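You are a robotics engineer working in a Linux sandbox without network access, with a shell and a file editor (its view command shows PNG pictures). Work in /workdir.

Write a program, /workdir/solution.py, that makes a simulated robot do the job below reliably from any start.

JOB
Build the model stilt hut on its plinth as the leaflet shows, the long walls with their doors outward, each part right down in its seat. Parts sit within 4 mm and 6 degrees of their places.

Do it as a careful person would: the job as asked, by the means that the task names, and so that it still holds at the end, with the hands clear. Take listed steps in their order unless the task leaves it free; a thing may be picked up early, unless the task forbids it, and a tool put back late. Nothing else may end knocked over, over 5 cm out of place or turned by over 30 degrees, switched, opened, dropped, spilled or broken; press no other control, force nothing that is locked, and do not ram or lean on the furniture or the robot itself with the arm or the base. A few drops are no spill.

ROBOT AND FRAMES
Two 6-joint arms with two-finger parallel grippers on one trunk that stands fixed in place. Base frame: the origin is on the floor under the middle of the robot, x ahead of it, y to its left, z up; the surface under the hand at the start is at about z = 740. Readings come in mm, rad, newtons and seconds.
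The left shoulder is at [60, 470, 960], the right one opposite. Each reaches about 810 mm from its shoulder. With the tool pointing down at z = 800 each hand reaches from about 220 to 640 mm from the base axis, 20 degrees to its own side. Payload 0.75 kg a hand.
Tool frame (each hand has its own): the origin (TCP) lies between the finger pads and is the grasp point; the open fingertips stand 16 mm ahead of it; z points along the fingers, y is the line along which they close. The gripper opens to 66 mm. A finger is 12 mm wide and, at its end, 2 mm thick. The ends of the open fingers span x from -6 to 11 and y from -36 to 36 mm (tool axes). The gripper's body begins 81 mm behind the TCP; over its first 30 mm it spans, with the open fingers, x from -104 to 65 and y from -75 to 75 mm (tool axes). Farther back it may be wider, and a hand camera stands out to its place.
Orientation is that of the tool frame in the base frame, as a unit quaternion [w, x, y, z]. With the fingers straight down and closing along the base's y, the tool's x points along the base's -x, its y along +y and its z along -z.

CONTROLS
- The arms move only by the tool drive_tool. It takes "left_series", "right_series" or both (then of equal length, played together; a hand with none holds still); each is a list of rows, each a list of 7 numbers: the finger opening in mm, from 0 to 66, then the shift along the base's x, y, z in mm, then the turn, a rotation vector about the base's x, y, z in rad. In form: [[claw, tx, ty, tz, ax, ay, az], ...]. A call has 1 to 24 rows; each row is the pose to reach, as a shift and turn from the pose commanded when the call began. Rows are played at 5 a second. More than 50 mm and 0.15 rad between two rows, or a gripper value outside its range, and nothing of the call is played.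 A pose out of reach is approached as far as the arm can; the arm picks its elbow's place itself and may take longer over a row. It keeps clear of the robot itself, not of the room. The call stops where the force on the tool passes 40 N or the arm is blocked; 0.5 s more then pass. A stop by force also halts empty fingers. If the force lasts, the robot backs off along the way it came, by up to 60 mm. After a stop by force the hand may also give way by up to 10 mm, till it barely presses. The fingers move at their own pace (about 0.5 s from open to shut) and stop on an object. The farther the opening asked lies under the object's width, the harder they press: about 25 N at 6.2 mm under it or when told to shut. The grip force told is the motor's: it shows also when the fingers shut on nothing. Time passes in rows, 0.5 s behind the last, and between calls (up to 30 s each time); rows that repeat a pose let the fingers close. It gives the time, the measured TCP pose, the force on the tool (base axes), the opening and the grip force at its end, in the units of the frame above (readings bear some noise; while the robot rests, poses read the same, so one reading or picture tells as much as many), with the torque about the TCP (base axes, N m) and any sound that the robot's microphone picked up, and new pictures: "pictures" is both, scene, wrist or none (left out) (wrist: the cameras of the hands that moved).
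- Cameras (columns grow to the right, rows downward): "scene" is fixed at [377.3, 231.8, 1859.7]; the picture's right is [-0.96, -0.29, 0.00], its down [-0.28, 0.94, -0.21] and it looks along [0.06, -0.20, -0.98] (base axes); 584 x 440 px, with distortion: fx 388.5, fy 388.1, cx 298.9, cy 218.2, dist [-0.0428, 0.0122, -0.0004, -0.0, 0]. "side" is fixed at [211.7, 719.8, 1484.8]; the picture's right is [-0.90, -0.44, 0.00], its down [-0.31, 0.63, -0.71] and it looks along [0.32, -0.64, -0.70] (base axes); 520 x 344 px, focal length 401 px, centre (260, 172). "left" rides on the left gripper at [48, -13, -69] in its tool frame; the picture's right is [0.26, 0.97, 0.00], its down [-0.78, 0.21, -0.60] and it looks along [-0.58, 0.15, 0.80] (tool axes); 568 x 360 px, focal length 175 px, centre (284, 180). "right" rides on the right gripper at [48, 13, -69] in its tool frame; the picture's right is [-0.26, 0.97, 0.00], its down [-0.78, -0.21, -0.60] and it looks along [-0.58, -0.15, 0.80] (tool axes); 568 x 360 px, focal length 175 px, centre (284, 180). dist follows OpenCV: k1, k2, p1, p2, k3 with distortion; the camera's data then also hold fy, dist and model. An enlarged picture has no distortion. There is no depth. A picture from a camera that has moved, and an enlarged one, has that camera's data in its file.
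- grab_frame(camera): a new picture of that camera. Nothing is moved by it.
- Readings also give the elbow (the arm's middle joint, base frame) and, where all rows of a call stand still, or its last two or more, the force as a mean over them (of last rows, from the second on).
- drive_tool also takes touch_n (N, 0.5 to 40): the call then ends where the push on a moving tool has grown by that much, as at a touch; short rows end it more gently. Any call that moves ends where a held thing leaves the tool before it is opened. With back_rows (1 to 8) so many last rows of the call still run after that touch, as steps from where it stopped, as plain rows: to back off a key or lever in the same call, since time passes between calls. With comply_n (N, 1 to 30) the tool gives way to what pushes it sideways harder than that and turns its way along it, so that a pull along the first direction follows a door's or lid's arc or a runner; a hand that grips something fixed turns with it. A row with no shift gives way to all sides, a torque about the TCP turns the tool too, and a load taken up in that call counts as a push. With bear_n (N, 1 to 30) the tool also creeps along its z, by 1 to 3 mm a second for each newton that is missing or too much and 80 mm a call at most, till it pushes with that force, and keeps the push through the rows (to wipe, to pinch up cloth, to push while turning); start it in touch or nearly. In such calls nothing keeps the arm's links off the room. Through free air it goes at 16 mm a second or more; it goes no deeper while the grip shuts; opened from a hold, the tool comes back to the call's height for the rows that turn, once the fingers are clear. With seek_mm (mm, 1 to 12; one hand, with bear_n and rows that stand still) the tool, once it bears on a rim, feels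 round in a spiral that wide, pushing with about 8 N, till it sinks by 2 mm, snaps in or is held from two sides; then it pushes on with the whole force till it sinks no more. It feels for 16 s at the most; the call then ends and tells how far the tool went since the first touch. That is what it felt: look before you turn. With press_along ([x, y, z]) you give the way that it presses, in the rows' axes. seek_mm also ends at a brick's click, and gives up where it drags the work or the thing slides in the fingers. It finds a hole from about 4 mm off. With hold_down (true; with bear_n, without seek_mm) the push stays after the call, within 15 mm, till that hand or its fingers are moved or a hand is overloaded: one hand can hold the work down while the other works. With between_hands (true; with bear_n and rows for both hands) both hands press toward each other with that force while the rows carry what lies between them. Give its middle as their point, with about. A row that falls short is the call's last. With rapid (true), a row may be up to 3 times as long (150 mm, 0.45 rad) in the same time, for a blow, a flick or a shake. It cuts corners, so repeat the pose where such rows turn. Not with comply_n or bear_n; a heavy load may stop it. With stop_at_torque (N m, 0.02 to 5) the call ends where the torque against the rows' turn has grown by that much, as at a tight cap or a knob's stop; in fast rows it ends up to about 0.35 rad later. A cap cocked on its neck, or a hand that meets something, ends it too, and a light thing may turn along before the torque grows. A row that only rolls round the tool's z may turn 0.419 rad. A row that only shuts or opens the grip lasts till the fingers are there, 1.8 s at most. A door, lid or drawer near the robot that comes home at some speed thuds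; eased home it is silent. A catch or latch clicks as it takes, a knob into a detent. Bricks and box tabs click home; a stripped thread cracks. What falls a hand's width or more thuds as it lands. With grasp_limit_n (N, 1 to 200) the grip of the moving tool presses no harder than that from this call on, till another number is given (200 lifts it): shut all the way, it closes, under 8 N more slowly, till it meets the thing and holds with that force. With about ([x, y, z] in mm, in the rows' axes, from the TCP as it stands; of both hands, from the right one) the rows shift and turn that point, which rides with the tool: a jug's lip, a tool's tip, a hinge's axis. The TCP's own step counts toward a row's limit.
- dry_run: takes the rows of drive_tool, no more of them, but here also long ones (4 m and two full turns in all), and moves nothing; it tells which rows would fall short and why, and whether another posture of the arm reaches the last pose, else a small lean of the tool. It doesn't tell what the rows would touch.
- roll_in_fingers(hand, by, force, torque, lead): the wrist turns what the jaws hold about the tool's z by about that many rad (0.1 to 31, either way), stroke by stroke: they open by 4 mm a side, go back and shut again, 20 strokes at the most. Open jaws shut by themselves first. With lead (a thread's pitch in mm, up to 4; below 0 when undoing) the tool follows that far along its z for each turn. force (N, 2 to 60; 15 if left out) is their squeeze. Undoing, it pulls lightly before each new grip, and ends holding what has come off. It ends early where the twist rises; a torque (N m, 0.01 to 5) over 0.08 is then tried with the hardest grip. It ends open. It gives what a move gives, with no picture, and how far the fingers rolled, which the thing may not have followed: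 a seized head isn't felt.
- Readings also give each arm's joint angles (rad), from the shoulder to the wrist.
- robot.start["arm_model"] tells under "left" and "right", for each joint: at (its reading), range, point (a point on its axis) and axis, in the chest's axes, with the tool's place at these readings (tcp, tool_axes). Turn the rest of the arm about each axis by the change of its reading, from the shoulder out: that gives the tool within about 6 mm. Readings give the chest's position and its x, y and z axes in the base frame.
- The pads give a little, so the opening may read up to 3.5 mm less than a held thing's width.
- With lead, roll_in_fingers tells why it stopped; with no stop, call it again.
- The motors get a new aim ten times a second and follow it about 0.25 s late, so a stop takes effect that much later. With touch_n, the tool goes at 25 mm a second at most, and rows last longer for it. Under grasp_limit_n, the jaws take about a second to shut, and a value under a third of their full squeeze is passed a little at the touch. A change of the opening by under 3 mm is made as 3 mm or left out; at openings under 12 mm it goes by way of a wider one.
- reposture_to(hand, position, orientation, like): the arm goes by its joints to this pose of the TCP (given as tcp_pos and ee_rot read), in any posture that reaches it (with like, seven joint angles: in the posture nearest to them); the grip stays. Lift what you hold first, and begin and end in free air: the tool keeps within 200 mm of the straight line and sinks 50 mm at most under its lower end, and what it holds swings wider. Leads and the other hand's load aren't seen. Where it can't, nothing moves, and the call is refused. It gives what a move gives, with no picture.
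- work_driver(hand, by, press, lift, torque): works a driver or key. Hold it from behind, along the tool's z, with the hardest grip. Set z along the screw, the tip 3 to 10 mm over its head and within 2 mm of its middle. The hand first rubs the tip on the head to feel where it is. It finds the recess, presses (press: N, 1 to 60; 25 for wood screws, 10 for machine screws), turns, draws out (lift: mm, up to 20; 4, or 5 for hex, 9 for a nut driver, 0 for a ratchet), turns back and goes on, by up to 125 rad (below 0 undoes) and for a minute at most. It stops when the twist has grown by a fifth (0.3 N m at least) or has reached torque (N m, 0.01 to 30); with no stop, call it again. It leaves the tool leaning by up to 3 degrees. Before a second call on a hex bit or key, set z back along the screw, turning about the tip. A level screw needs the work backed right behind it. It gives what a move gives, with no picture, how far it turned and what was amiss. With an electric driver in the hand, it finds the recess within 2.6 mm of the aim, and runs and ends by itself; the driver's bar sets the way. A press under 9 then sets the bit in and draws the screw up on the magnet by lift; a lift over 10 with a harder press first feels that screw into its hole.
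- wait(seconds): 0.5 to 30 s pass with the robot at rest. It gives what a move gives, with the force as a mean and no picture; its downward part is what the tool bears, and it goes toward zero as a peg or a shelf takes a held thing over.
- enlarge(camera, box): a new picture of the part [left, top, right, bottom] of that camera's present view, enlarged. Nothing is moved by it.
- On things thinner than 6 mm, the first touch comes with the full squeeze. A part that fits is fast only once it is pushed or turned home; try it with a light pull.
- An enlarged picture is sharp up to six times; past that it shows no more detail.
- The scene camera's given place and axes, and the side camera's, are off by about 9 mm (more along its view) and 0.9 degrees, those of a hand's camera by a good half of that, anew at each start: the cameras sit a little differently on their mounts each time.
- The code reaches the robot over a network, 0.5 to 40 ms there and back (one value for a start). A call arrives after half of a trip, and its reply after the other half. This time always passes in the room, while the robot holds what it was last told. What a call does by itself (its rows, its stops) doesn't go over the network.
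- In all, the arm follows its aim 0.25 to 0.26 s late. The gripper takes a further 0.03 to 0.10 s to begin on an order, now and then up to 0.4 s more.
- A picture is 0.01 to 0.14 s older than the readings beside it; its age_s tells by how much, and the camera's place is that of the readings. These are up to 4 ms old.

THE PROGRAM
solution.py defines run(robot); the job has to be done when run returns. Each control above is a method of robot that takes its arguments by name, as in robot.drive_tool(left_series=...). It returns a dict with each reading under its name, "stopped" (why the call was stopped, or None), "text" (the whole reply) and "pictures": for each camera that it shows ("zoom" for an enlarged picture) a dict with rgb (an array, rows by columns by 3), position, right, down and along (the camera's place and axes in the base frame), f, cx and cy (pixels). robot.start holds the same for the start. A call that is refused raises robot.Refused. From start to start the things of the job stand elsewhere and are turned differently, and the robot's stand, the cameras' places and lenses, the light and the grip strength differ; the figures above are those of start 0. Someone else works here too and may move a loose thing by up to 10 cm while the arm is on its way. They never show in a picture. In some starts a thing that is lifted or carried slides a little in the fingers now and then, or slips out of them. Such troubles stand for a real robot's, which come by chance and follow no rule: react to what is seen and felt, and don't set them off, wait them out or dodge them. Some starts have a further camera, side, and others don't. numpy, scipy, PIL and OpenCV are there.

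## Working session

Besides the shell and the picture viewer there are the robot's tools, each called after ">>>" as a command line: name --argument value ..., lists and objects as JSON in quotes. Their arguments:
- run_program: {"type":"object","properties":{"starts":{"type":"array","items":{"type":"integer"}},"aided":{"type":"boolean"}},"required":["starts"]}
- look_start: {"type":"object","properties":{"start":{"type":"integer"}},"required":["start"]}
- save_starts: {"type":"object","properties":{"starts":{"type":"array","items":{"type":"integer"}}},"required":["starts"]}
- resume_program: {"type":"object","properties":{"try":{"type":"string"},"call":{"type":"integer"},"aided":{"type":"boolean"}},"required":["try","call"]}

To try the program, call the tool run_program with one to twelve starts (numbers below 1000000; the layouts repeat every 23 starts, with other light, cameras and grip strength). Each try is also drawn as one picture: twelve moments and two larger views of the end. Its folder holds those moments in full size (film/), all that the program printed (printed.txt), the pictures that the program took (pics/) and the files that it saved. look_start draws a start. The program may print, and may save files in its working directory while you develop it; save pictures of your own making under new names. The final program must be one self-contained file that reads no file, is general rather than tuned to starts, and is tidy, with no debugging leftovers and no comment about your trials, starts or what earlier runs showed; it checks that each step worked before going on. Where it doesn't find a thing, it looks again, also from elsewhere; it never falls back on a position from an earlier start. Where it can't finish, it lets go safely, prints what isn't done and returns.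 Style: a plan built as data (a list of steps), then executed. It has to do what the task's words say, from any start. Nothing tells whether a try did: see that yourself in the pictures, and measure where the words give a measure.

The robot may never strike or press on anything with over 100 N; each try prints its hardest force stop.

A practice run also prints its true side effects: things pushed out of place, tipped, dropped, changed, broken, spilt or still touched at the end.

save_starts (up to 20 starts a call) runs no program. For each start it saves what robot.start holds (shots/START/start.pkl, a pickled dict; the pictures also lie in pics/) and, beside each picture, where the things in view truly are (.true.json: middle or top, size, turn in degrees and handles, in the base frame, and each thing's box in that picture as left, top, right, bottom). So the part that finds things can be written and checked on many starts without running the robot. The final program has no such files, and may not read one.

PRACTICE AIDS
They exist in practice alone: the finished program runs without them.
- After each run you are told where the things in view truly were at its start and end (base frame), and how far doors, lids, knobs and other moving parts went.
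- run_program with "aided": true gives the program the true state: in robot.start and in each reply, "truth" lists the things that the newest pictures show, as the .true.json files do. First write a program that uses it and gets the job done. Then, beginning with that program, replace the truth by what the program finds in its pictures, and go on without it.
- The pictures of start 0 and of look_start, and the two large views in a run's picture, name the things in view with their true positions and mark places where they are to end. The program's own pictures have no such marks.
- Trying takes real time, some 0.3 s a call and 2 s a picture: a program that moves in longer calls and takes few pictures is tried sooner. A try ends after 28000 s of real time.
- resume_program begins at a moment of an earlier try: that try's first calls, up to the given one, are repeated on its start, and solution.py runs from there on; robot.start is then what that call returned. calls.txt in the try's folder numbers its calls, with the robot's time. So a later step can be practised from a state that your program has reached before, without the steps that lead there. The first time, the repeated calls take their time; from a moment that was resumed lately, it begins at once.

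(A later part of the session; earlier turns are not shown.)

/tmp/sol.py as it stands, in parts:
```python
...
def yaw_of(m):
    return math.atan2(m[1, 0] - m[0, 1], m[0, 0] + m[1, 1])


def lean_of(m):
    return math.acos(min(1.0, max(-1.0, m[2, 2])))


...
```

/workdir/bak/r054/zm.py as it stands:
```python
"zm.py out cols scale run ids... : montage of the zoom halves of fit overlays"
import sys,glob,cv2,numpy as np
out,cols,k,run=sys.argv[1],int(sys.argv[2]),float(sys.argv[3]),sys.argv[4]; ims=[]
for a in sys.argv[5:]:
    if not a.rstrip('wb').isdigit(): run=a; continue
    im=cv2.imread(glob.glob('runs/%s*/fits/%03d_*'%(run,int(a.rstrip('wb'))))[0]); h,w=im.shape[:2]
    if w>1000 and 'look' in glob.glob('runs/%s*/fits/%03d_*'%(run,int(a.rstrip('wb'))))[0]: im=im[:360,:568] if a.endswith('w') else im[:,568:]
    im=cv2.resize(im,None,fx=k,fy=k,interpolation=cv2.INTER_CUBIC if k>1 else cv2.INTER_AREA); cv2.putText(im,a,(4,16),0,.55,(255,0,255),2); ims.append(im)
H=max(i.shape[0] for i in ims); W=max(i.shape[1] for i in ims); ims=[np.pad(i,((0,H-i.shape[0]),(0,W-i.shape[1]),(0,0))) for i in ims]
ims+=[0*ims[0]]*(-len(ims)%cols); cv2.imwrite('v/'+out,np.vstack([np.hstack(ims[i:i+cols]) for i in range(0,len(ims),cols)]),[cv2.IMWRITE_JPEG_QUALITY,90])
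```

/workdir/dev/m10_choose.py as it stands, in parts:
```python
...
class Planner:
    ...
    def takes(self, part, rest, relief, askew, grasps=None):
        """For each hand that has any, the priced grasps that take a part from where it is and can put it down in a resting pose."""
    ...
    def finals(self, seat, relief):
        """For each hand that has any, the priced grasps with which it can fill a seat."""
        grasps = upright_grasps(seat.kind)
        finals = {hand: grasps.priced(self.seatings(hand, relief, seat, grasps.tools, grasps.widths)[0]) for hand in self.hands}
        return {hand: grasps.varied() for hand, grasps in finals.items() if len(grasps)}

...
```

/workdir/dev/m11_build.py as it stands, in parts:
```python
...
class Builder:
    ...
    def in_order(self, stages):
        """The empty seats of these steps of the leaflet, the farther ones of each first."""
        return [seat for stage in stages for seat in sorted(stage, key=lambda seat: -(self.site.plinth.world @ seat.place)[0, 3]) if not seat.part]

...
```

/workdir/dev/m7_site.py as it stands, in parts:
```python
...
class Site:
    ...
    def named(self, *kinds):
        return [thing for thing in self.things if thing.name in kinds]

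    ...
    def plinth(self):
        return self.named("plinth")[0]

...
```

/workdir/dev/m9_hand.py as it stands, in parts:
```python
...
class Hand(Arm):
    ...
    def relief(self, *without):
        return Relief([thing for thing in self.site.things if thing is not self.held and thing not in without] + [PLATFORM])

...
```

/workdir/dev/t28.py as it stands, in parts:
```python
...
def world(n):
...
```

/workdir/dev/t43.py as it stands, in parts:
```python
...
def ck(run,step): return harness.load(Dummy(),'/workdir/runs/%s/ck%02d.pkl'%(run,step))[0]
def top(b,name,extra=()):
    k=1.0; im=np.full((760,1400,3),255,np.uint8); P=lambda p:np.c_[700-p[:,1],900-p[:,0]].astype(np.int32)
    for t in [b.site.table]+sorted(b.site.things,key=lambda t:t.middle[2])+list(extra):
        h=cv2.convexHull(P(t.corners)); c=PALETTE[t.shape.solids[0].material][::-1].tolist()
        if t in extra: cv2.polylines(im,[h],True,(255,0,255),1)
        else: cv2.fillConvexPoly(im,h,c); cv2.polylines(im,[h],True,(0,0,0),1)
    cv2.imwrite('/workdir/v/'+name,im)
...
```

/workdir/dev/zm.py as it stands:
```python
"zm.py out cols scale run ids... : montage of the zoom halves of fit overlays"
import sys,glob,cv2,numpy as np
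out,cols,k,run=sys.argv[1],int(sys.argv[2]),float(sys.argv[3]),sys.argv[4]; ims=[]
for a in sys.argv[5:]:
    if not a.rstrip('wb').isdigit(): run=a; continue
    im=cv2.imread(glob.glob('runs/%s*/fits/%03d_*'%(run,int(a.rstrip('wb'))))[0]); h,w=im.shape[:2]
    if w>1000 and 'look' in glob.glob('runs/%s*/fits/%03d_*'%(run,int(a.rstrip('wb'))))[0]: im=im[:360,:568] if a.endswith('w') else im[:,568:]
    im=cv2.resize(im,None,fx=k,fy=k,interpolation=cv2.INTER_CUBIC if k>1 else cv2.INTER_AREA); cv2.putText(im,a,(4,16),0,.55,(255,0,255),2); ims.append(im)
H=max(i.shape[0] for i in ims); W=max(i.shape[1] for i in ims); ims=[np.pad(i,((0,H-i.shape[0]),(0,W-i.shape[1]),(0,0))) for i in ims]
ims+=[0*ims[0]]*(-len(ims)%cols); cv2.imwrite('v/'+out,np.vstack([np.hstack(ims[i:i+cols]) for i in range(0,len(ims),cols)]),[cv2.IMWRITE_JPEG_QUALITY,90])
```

```bash
cd /workdir && for s in 142 143 144; do awk '/^STEP 12/{f=1} f' runs/061_start$s/log.txt | grep -E "^==|#[0-9]+ look|planks|OVERT|look deck" | head -17 | sed -E 's/ +/ /g; s/ (all|cost) .*//; s/ look t[0-9]+//' | tr '\n' ' ' | cut -c1-900; echo; done; grep -n "def wrong_way_up" -A24 dev/m*.py
```

```text
== back deck board left  #56  look deck [ 0.6 317.84] vote 0.88  planks True 30 [0.061, 0.218, 0.251]  #57  look deck [ 0.63 444.52] vote 0.69  planks True 29 [0.165, 0.195, 0.227]  #58  look deck [ 0.66 417.24] vote 0.48  #59  look deck [ 0.65 411.28] vote 0.46  #60  look deck [ 0.65 278.52] vote 0.37  #61  look deck [ 0.62 403.28] vote 0.33  #62  look deck [ 0.57 403. ] vote 0.19 

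== back deck board left  #64  look deck [ 0.96 368.84] vote 0.97  planks True 46 [0.033, 0.063, 0.158]  #65  look deck [ 0.87 404.28] vote 0.97  planks True 48 [0.014, 0.042, 0.124]  OVERTURNED == back deck board left  #67  look deck [ 0.93 384.56] vote 0.97  planks True 48 [0.026, 0.052, 0.129]  #68  look deck [ 0.86 410.04] vote 0.95  planks True 48 [0.009, 0.023, 0.069]  OVERTURNED == RELAY deck left 

== back deck board left  #69  look deck [ 0.92 363.92] vote 0.96  planks True 42 [0.042, 0.074, 0.148]  #70  look deck [ 0.9 404.4] vote 0.93  planks True 45 [0.013, 0.034, 0.117]  OVERTURNED == back deck board left  #72  look deck [ 0.95 388.88] vote 0.98  planks True 47 [0.038, 0.071, 0.139]  #73  look deck [ 0.94 386.2 ] vote 0.98  planks True 48 [0.026, 0.051, 0.119]  #74  look deck [ 0.79 370.24] vote 0.36 

dev/m5_find.py:70:def wrong_way_up(shot, deck, others):
dev/m5_find.py-71-    """Whether a shot shows plank joints on what is taken for a deck board's underside, or none on what is taken for its top."""
dev/m5_find.py-72-    top = apply(inverse(deck.world), shot.frame.world[:3, 3])[2] > 0
dev/m5_find.py-73-    pixels = shot.project(apply(deck.world, [(x, y, DECK_TOP * top) for y in (-20, -12, 12, 20) for x in np.arange(-72, 72, 0.5)]))
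dev/m5_find.py-74-    in_view = shot.holds(pixels, 2) & (Hits(shot, [deck] + [other for other in others if other is not deck], pixels).body == 0)
dev/m5_find.py-75-    dips = cv2.morphologyEx(np.log(look_up(shot.slope(0.9)[2], pixels[None]) + 1), cv2.MORPH_BLACKHAT, np.ones((1, 9)))
dev/m5_find.py-76-    deepest = dips.reshape(-1, 24).max(1)[in_view.reshape(-1, 24).all(1)]
dev/m5_find.py-77-    from tracing import note; note("  planks", top, len(deepest), np.percentile(deepest, [25, 50, 75]).round(3).tolist() if len(deepest) else None)  # dev
dev/m5_find.py-78-    return len(deepest) > 8 and (np.median(deepest) > 0.045) != top
dev/m5_find.py-79-
dev/m5_find.py-80-
dev/m5_find.py-81-class Tints:
dev/m5_find.py-82-    """How much each pixel of a shot looks like each material, from -1 to 1, judged against the table's colour."""
dev/m5_find.py-83-
dev/m5_find.py-84-    def __init__(self, shot, distance):
dev/m5_find.py-85-        self.shot, self.distance, self.maps = shot, distance, {}
dev/m5_find.py-86-        self.step = max(1, round(1.6 * shot.f / distance))
dev/m5_find.py-87-        colours = cv2.resize(shot.rgb, None, fx=1 / self.step, fy=1 / self.step, interpolation=cv2.INTER_AREA).astype(np.float32)
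dev/m5_find.py-88-        tint = tint_of(colours)
dev/m5_find.py-89-        spots = shot.project([(x, y, TABLE_Z) for x in range(320, 800, 10) for y in range(-520, 520, 10)])
dev/m5_find.py-90-        cells = self.cells(spots[shot.holds(spots, 4)], tint.shape)
dev/m5_find.py-91-        v, u = np.indices(tint.shape[:2], np.float32) / tint.shape[1] - 0.4
dev/m5_find.py-92-        terms = np.stack([np.ones_like(u), u, v, u * u, u * v, v * v], -1)
dev/m5_find.py-93-        samples, at, trend = tint[cells], terms[cells], np.zeros((6, 3))
dev/m5_find.py-94-        greyish = (abs(samples[:, :2] - tint_of(PALETTE[0])[:2]).max(1) < 0.13) & (samples[:, 2] > 4.3)
```

```bash
cd /workdir && python3 dev/zm.py a.jpg 2 1.0 061_start142 57 59 061_start143 65 68 061_start144 70 74
```

```text
(no output)
```

View /workdir/v/a.jpg

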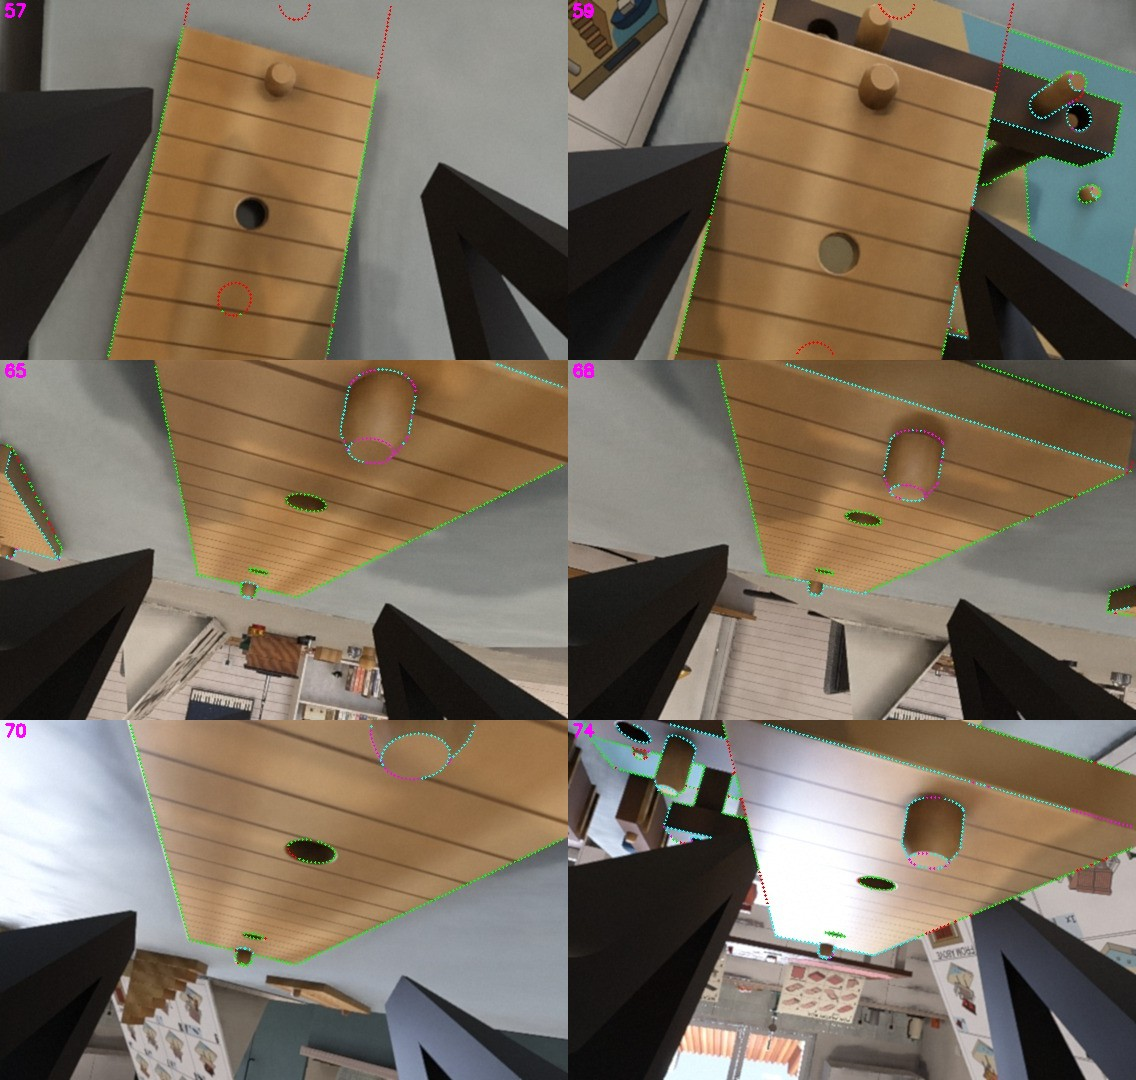

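```bash
cd /workdir && cat dev/m4_vision.py | sed -n '1,289p'
```

```text
from m2_solid import *
# ---------------------------------------------------------------- fitting shapes to pictures

DARK_LEVEL = 20.0
PALETTE = np.array(list(COLOURS.values()), float)


class Shot:
    """A picture without distortion and the frame of the camera that took it."""

    def __init__(self, picture, frame):
        self.frame, self.rgb = frame, picture["rgb"]
        self.f, self.centre = picture["f"], np.array([picture["cx"], picture["cy"]]) - 0.5
        self.size = np.array(self.rgb.shape[1::-1])
        self.slopes = {}

    def pixels(self, points):
        """Pixels of points given in the camera's own axes."""
        return self.centre + self.f * points[..., :2] / np.maximum(points[..., 2:], 1e-3)

    def project(self, points):
        return self.pixels(apply(inverse(self.frame.world), points))

    def rays(self, pixels):
        return np.c_[(pixels - self.centre) / self.f, np.ones(len(pixels))]

    def on_level(self, pixels, z):
        camera = self.frame.world
        rays = self.rays(np.atleast_2d(pixels)) @ camera[:3, :3].T
        return camera[:3, 3] + rays * ((z - camera[2, 3]) / rays[:, 2])[:, None]

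    def holds(self, pixels, margin=0.0):
        return ((pixels >= margin) & (pixels <= self.size - 1 - margin)).all(-1)

    def slope(self, blur):
        """The change of tone along the columns and along the rows, and the brightness."""
        if blur not in self.slopes:
            soft = cv2.GaussianBlur(self.rgb.astype(np.float32), (0, 0), blur) + DARK_LEVEL
            gain = (1.2 + 2.0 * blur) / 8
            self.slopes[blur] = [cv2.Sobel(soft, -1, dx, 1 - dx, scale=gain) / soft for dx in (1, 0)]
            self.slopes[blur].append(cv2.cvtColor(soft, cv2.COLOR_RGB2GRAY))
        return self.slopes[blur]


def look_up(image, pixels):
    grid = pixels.astype(np.float32)
    return cv2.remap(image, grid[..., 0], grid[..., 1], cv2.INTER_LINEAR, borderMode=cv2.BORDER_CONSTANT)


class Hits:
    """What the rays through some pixels meet first."""

    def __init__(self, shot, bodies, pixels):
        count, camera = len(pixels), shot.frame.world
        rays = shot.rays(pixels)
        heading = unit(rays)
        self.depth, self.normal = np.full(count, np.inf), np.zeros((count, 3))
        self.body, self.solid, self.material = (np.full(count, UNKNOWN) for _ in range(3))
        self.round, self.drawn = np.zeros(count, bool), np.ones(count, bool)
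        for b, body in enumerate(bodies):
            world = body.world
            eye = inverse(world) @ camera
            near = self.toward(heading @ eye[:3, :3].T, eye[:3, 3], body.shape)
            if not len(near):
                continue
            local = rays[near] @ eye[:3, :3].T
            local_heading = unit(local)
            for s, solid in enumerate(body.shape.solids):
                some = self.toward(local_heading, eye[:3, 3], solid)
                if not len(some):
                    continue
                rate = local[some] @ solid.normals.T
                at = (solid.offsets - solid.normals @ eye[:3, 3]) / np.where(abs(rate) < 1e-12, 1e-12, rate)
                entries = np.where(rate < 0, at, -np.inf)
                face, entry = entries.argmax(1), entries.max(1)
                hit = (entry > 0) & (entry < np.where(rate >= 0, at, np.inf).min(1)) & (entry < self.depth[near[some]])
                rows = near[some[hit]]
                self.depth[rows], self.body[rows], self.solid[rows] = entry[hit], b, s
                self.material[rows], self.round[rows], self.drawn[rows] = solid.material, solid.round, bool(solid.edges)
                self.normal[rows] = solid.normals[face[hit]] @ world[:3, :3].T
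        light = 0.63 + 0.37 * self.normal[:, 2]
        self.tone = np.log(PALETTE[self.material] * light[:, None] + DARK_LEVEL)

    @staticmethod
    def toward(heading, eye, thing):
        way = thing.middle - eye
        clear = way @ way - thing.radius ** 2
        return np.flatnonzero(heading @ way > math.sqrt(clear)) if clear > 0 else np.arange(len(heading))


class Outline:
    """Points on the visible edges of some bodies, with the change of tone expected across each."""

    def __init__(self, shot, bodies, others=(), spacing=4.0):
        self.shot, self.bodies = shot, list(bodies)
        camera = shot.frame.world
        columns = [self.sample(b, body, camera, spacing) for b, body in enumerate(self.bodies) if body.shape.drawn]
        body, solid, piece, along, local, seen, across = (np.concatenate(c) for c in zip(*columns))
        pixel, count = shot.pixels(seen), len(body)
        hits = Hits(shot, self.bodies + [o for o in others if o not in self.bodies],
                    np.vstack([pixel - 1.5 * across, pixel + 1.5 * across]))
        a, b = slice(0, count), slice(count, None)
        slack = 0.6 + 8 * seen[:, 2] / shot.f
        own = [(hits.body[i] == body) & (hits.solid[i] == solid) for i in (a, b)]
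        hidden = [~mine & (hits.depth[i] < seen[:, 2] - slack) for mine, i in zip(own, (a, b))]
        alike = hits.material[a] == hits.material[b]
        flush = ((hits.normal[a] * hits.normal[b]).sum(1) > 0.9) & alike
        keep = (own[0] | own[1]) & ~hidden[0] & ~hidden[1] & ~flush & hits.drawn[a] & hits.drawn[b]
        known = (hits.material[a] != UNKNOWN) & (hits.material[b] != UNKNOWN)
        change = hits.tone[b] - hits.tone[a]
        colour = np.log(PALETTE[hits.material[b]] / PALETTE[hits.material[a]])
        contrast = np.maximum(3 * np.linalg.norm(colour - colour.mean(1, keepdims=True), axis=1),
                              np.minimum(np.linalg.norm(change, axis=1), np.linalg.norm(colour, axis=1)))
        signed = known & ~alike & (contrast > 0.7)
        keep &= ~(known & (np.maximum(PALETTE[hits.material[a], 0], PALETTE[hits.material[b], 0]) < 80) & (hits.body[a] != hits.body[b]))
        self.body, self.piece, self.along, self.local = body[keep], piece[keep], along[keep], local[keep]
        self.seen, self.pixel, self.across = seen[keep], pixel[keep], across[keep]
        self.change, self.signed = change[keep], signed[keep]
        self.weight = np.where(signed, 1.0, np.where(alike, 0.4, 0.6))[keep]

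    def sample(self, index, body, camera, spacing):
        shape, shot = body.shape, self.shot
        view = inverse(camera) @ body.world
        way = inverse(view)[:3, 3] - shape.start
        left, right = (way * shape.left).sum(1) > 0, (way * shape.right).sum(1) > 0
        pieces = np.flatnonzero(np.where(shape.soft, left != right, left | right))
        first, last = apply(view, shape.start[pieces]), apply(view, shape.start[pieces] + shape.step[pieces])
        p, q = shot.pixels(first), shot.pixels(last)
        inside = (first[:, 2] > 8) & (last[:, 2] > 8) & (shot.holds(p) | shot.holds(q))
        pieces, run = pieces[inside], (q - p)[inside]
        length = np.linalg.norm(run, axis=1)
        ends = np.cumsum(length)
        marks = np.arange(spacing / 2, ends[-1] if len(ends) else 0, spacing)
        which = np.searchsorted(ends, marks)
        along = 1 - (ends[which] - marks) / length[which]
        piece = pieces[which]
        local = shape.start[piece] + along[:, None] * shape.step[piece]
        seen = apply(view, local)
        across = unit(run[which])[:, ::-1] * (1, -1)
        keep = shot.holds(shot.pixels(seen), 3)
        return [c[keep] for c in (np.full(len(piece), index), shape.owner[piece], piece, along, local, seen, across)]

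    def motion(self, free):
        """How each point moves in the picture with the twists of the free frames: points x 2 x twists."""
        camera, count = self.shot.frame.world, len(self.body)
        x, y, z = self.seen.T
        lens = self.shot.f / z[:, None, None] * np.stack([np.c_[np.ones(count), np.zeros(count), -x / z],
                                                          np.c_[np.zeros(count), np.ones(count), -y / z]], 1)
        out = np.zeros((count, 2, 6 * len(free)))
        for i, frame in enumerate(free):
            sign = np.array([int(b.rides_on(frame)) - int(self.shot.frame.rides_on(frame)) for b in self.bodies])
            rows = np.flatnonzero(sign[self.body])
            if len(rows):
                view = inverse(frame.world) @ camera
                shift = sign[self.body[rows], None, None] * lens[rows] @ view[:3, :3].T
                out[rows, :, 6 * i:6 * i + 3] = shift
                out[rows, :, 6 * i + 3:6 * i + 6] = np.cross(apply(view, self.seen[rows])[:, None], shift)
        return out

    def response(self, pixels, blur, rows=slice(None)):
        """How much the picture at these pixels (points x tries x 2) looks like each point's edge."""
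        by_column, by_row, _ = self.shot.slope(blur)
        across = self.across[rows, None].astype(np.float32)
        step = look_up(by_column, pixels), look_up(by_row, pixels)
        change = step[0] * across[..., :1] + step[1] * across[..., 1:]
        askew = step[0] * across[..., 1:] - step[1] * across[..., :1]
        size2 = np.einsum("ijk,ijk->ij", change, change) + 1e-9
        size = np.sqrt(size2) * (size2 / (size2 + np.einsum("ijk,ijk->ij", askew, askew))) ** 2
        stress = lambda c: c - 0.6 * c.mean(-1, keepdims=True)
        stressed = stress(change)
        match = np.einsum("ijk,ik->ij", stressed, unit(stress(self.change[rows])).astype(np.float32))
        match /= np.sqrt(np.einsum("ijk,ijk->ij", stressed, stressed)) + 1e-9
        return size * np.where(self.signed[rows, None], np.clip(0.35 + 0.75 * match, 0, 1) ** 2, 1.0)

    def find_edges(self, reach):
        """Notes the likeliest edges across each point, within reach pixels."""
        offsets = np.arange(-reach - 1, reach + 2, dtype=float)
        self.offset, self.strength = np.zeros((len(self.body), 3)), np.zeros((len(self.body), 3))
        if not len(self.body):
            return
        pixels = self.pixel[:, None] + offsets[:, None] * self.across[:, None]
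        relative = self.response(pixels, 0.9)
        step = relative * look_up(self.shot.slope(0.9)[2], pixels)
        before, at, after = step[:, :-2], step[:, 1:-1], step[:, 2:]
        peaks = np.where((at > before) & (at >= after), relative[:, 1:-1], 0)
        best = np.argsort(-peaks, axis=1)[:, :3]
        before, at, after, peaks = (np.take_along_axis(v, best, 1) for v in (before, at, after, peaks))
        between = 0.5 * (after - before) / (2 * at - before - after + 1e-9)
        self.offset = offsets[1:-1][best] + np.clip(between, -0.5, 0.5)
        self.strength = saturate(peaks) * np.sqrt(peaks / (peaks[:, :1] + 1e-9))


def saturate(response):
    return response ** 2 / (response ** 2 + 0.1 ** 2)


class Fit:
    """Moves the free frames (frame: covariance of its present pose) till the bodies' edges lie on the pictures'."""

    NOISE = 2.5

    def __init__(self, views, free, others=(), spacing=4.0):
        self.views, self.others, self.spacing = views, list(others), spacing
        self.free = list(free)
        self.origin = [f.local.copy() for f in self.free]
        self.prior = np.zeros((6 * len(free),) * 2)
        for i, frame in enumerate(self.free):
            self.prior[6 * i:6 * i + 6, 6 * i:6 * i + 6] = np.linalg.inv(free[frame])
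        self.information, self.outlines = self.prior, []

    def moved(self):
        return np.concatenate([twist_between(o, f.local) for o, f in zip(self.origin, self.free)] + [[]])

    def move(self, twists):
        for frame, twist in zip(self.free, twists.reshape(-1, 6)):
            frame.local = frame.local @ nudge(twist)

    def trace(self, spacing):
        outlines = [Outline(shot, bodies, self.others, spacing) for shot, bodies in self.views]
        return [o for o in outlines if len(o.body)]

    def search(self, blurs=(6.0, 3.0), tries=700, points=260):
        """Tries many poses drawn from the prior, drawing nearer to the best ones."""
        random = np.random.default_rng(0)
        outlines = self.trace(2 * self.spacing)
        total = sum(len(o.body) for o in outlines)
        if total < 10:
            return self
        rows = [np.flatnonzero(random.random(len(o.body)) < points * o.weight / (0.7 * total)) for o in outlines]
        sets = [(o, r, o.motion(self.free)[r]) for o, r in zip(outlines, rows) if len(r)]
        root, moved = np.linalg.cholesky(np.linalg.inv(self.prior)), self.moved()
        mean, cover = np.linalg.solve(root, moved), np.eye(len(root))
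        for blur in np.repeat(blurs, 3):
            draws = random.multivariate_normal(mean, cover, tries, method="cholesky")
            draws[0] = mean
            twists = draws @ root.T - moved
            score = -0.002 * points * np.square(draws).sum(1)
            for o, r, motion in sets:
                pixels = o.pixel[r, None] + (motion @ twists.T).transpose(0, 2, 1)
                response = o.response(pixels, float(blur), r)
                score += o.weight[r] @ (response / (response + 0.25))
            best = draws[np.argsort(-score)[:tries // 20]]
            mean, cover = best[:tries // 100].mean(0), 0.85 * np.cov(best.T) + 0.15 * cover
        self.move(root @ mean - moved)
        return self

    def settle(self, reaches=(10, 4)):
        """Pulls the edges onto the nearest like edges of the pictures, ever more choosily."""
        for reach in reaches:
            self.outlines = self.trace(self.spacing)
            if not self.outlines:
                break
            for o in self.outlines:
                o.find_edges(reach)
            slope = np.vstack([np.einsum("ij,ijk->ik", o.across, o.motion(self.free)) for o in self.outlines])
            offset, strength, weight = (np.concatenate([getattr(o, a) for o in self.outlines])
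                                        for a in ("offset", "strength", "weight"))
            moved, twists = self.moved(), np.zeros(slope.shape[1])
            for width in np.geomspace(max(reach / 2, 1.0), max(reach / 8, 0.9), 9):
                error = offset - (slope @ twists)[:, None]
                belief = strength * np.exp(-0.5 * (error / width) ** 2)
                belief *= (weight / (belief.sum(1) + 0.15) / self.NOISE ** 2)[:, None]
                self.information = self.prior + slope.T @ (slope * belief.sum(1)[:, None])
                twists = np.linalg.solve(self.information, slope.T @ (belief * offset).sum(1) - self.prior @ moved)
            self.move(twists)
            error = offset - (slope @ twists)[:, None]
            found = np.minimum(1, 1.25 * (strength * np.exp(-0.5 * (error / 1.3) ** 2)).max(1))
            for o, part in zip(self.outlines, np.split(found, np.cumsum([len(o.body) for o in self.outlines]))):
                o.found = part
        return self

    def support(self, *bodies):
        """The share of these bodies' edges that the pictures show, and the number of points behind it."""
        found = total = 0.0
        for o in self.outlines:
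            weight = o.weight ** 2 * np.array([b in bodies for b in o.bodies])[o.body]
            found, total = found + weight @ o.found, total + weight.sum()
        return found / (total + 1e-9), total

    def covariance(self, frame):
        i = 6 * self.free.index(frame)
        return np.linalg.inv(self.information)[i:i + 6, i:i + 6]

    def evidence(self, frame, floor):
        """The pose of a free frame and its covariance as the pictures alone give them, no surer than the floor."""
        i = 6 * self.free.index(frame)
        both, prior = np.linalg.inv(self.covariance(frame)), self.prior[i:i + 6, i:i + 6]
        covariance = np.linalg.inv(both - 0.999 * prior)
        return frame.local @ nudge(covariance @ prior @ self.moved()[i:i + 6] * 0.999), covariance + floor
```

```bash
cd /workdir && grep -h "planks" runs/0[56]*/log.txt | awk '{print $2, $3, $4, $5, $6}' | tr -d '[],' | awk 'NF==5 && $4<0.09' | sort -k4,4n | awk '{printf "%s %s %s %s %s | ", substr($1,1,1),$2,$3,$4,$5}' | cut -c1-1800; echo; cat > dev/t63.py <<'E'
from t43 import *
b=ck('061_start144',13); p=b.planner; s=b.site
for d in s.named('deck'): print(d.parent, d.world[:3,3].round(), lean_of(d.world)/DEG, yaw_of(d.world)/DEG, d.sure)
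print(s.plinth.world[:3,3], yaw_of(s.plinth.world)/DEG)
seat=b.in_order(b.stages)[0]; print(seat.label)
part=[d for d in s.named('deck') if d.parent is None][0]; relief=b.hands[0].relief(part)
print({h.name:len(g) for h,g in p.takes(part,STANDING,relief,True).items()},{h.name:len(g) for h,g in p.finals(seat,relief).items()})
top(b,'a.png')
E
cd dev && python3 t63.py
```

```text
F 48 0.0 0.0 0.001 | F 48 0.0 0.0 0.002 | F 48 0.0 0.0 0.004 | F 48 0.0 0.001 0.002 | F 48 0.0 0.001 0.002 | F 48 0.0 0.001 0.003 | F 48 0.0 0.001 0.004 | F 48 0.0 0.001 0.004 | F 48 0.0 0.001 0.004 | F 48 0.0 0.001 0.005 | F 48 0.0 0.001 0.006 | F 48 0.0 0.002 0.008 | F 48 0.001 0.003 0.008 | F 48 0.002 0.003 0.008 | F 48 0.004 0.006 0.009 | T 48 0.004 0.006 0.009 | T 48 0.005 0.006 0.009 | T 48 0.005 0.007 0.009 | T 48 0.005 0.007 0.01 | T 48 0.005 0.007 0.01 | T 48 0.006 0.007 0.01 | F 48 0.002 0.008 0.036 | F 48 0.006 0.008 0.011 | T 48 0.006 0.008 0.012 | F 48 0.003 0.01 0.04 | F 48 0.003 0.013 0.045 | F 48 0.005 0.014 0.05 | F 48 0.005 0.017 0.063 | F 48 0.005 0.022 0.055 | F 48 0.005 0.022 0.057 | T 48 0.009 0.023 0.069 | F 48 0.009 0.024 0.099 | T 47 0.009 0.026 0.078 | F 48 0.011 0.028 0.085 | F 48 0.012 0.03 0.083 | T 48 0.012 0.031 0.093 | T 48 0.012 0.033 0.096 | T 45 0.013 0.034 0.117 | F 48 0.012 0.035 0.095 | T 48 0.019 0.037 0.129 | T 48 0.015 0.038 0.124 | F 48 0.016 0.039 0.127 | F 48 0.016 0.042 0.106 | T 46 0.019 0.042 0.13 | T 48 0.014 0.042 0.124 | F 48 0.017 0.044 0.12 | F 48 0.021 0.045 0.119 | T 48 0.019 0.045 0.125 | T 48 0.025 0.048 0.109 | T 48 0.026 0.051 0.119 | T 42 0.026 0.052 0.137 | T 48 0.026 0.052 0.129 | T 46 0.025 0.056 0.116 | T 42 0.038 0.061 0.164 | T 46 0.029 0.062 0.155 | T 46 0.033 0.063 0.158 | T 46 0.028 0.065 0.175 | T 48 0.025 0.065 0.155 | T 48 0.039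 0.065 0.136 | T 47 0.041 0.066 0.127 | T 43 0.031 0.067 0.177 | T 42 0.03 0.068 0.189 | T 47 0.038 0.071 0.139 | T 45 0.031 0.073 0.2 | T 42 0.042 0.074 0.148 | T 46 0.034 0.076 0.178 | T 44 0.032 0.079 0.189 | T 39 0.045 0.082 0.185 | T 38 0.046 0.084 0.126 | T 48 0.051 0.087 0.186 | 

<m2_solid.Body object at 0x7f04e19c82b0> [548. -39. 826.] 0.5566961759376365 95.42152326773763 True
None [472. 433. 747.] 179.84289764077218 -85.00082120553084 True
[492.33 -48.58 739.6 ] -84.86620307994868
front deck board
{} {'left': 16, 'right': 20}
```

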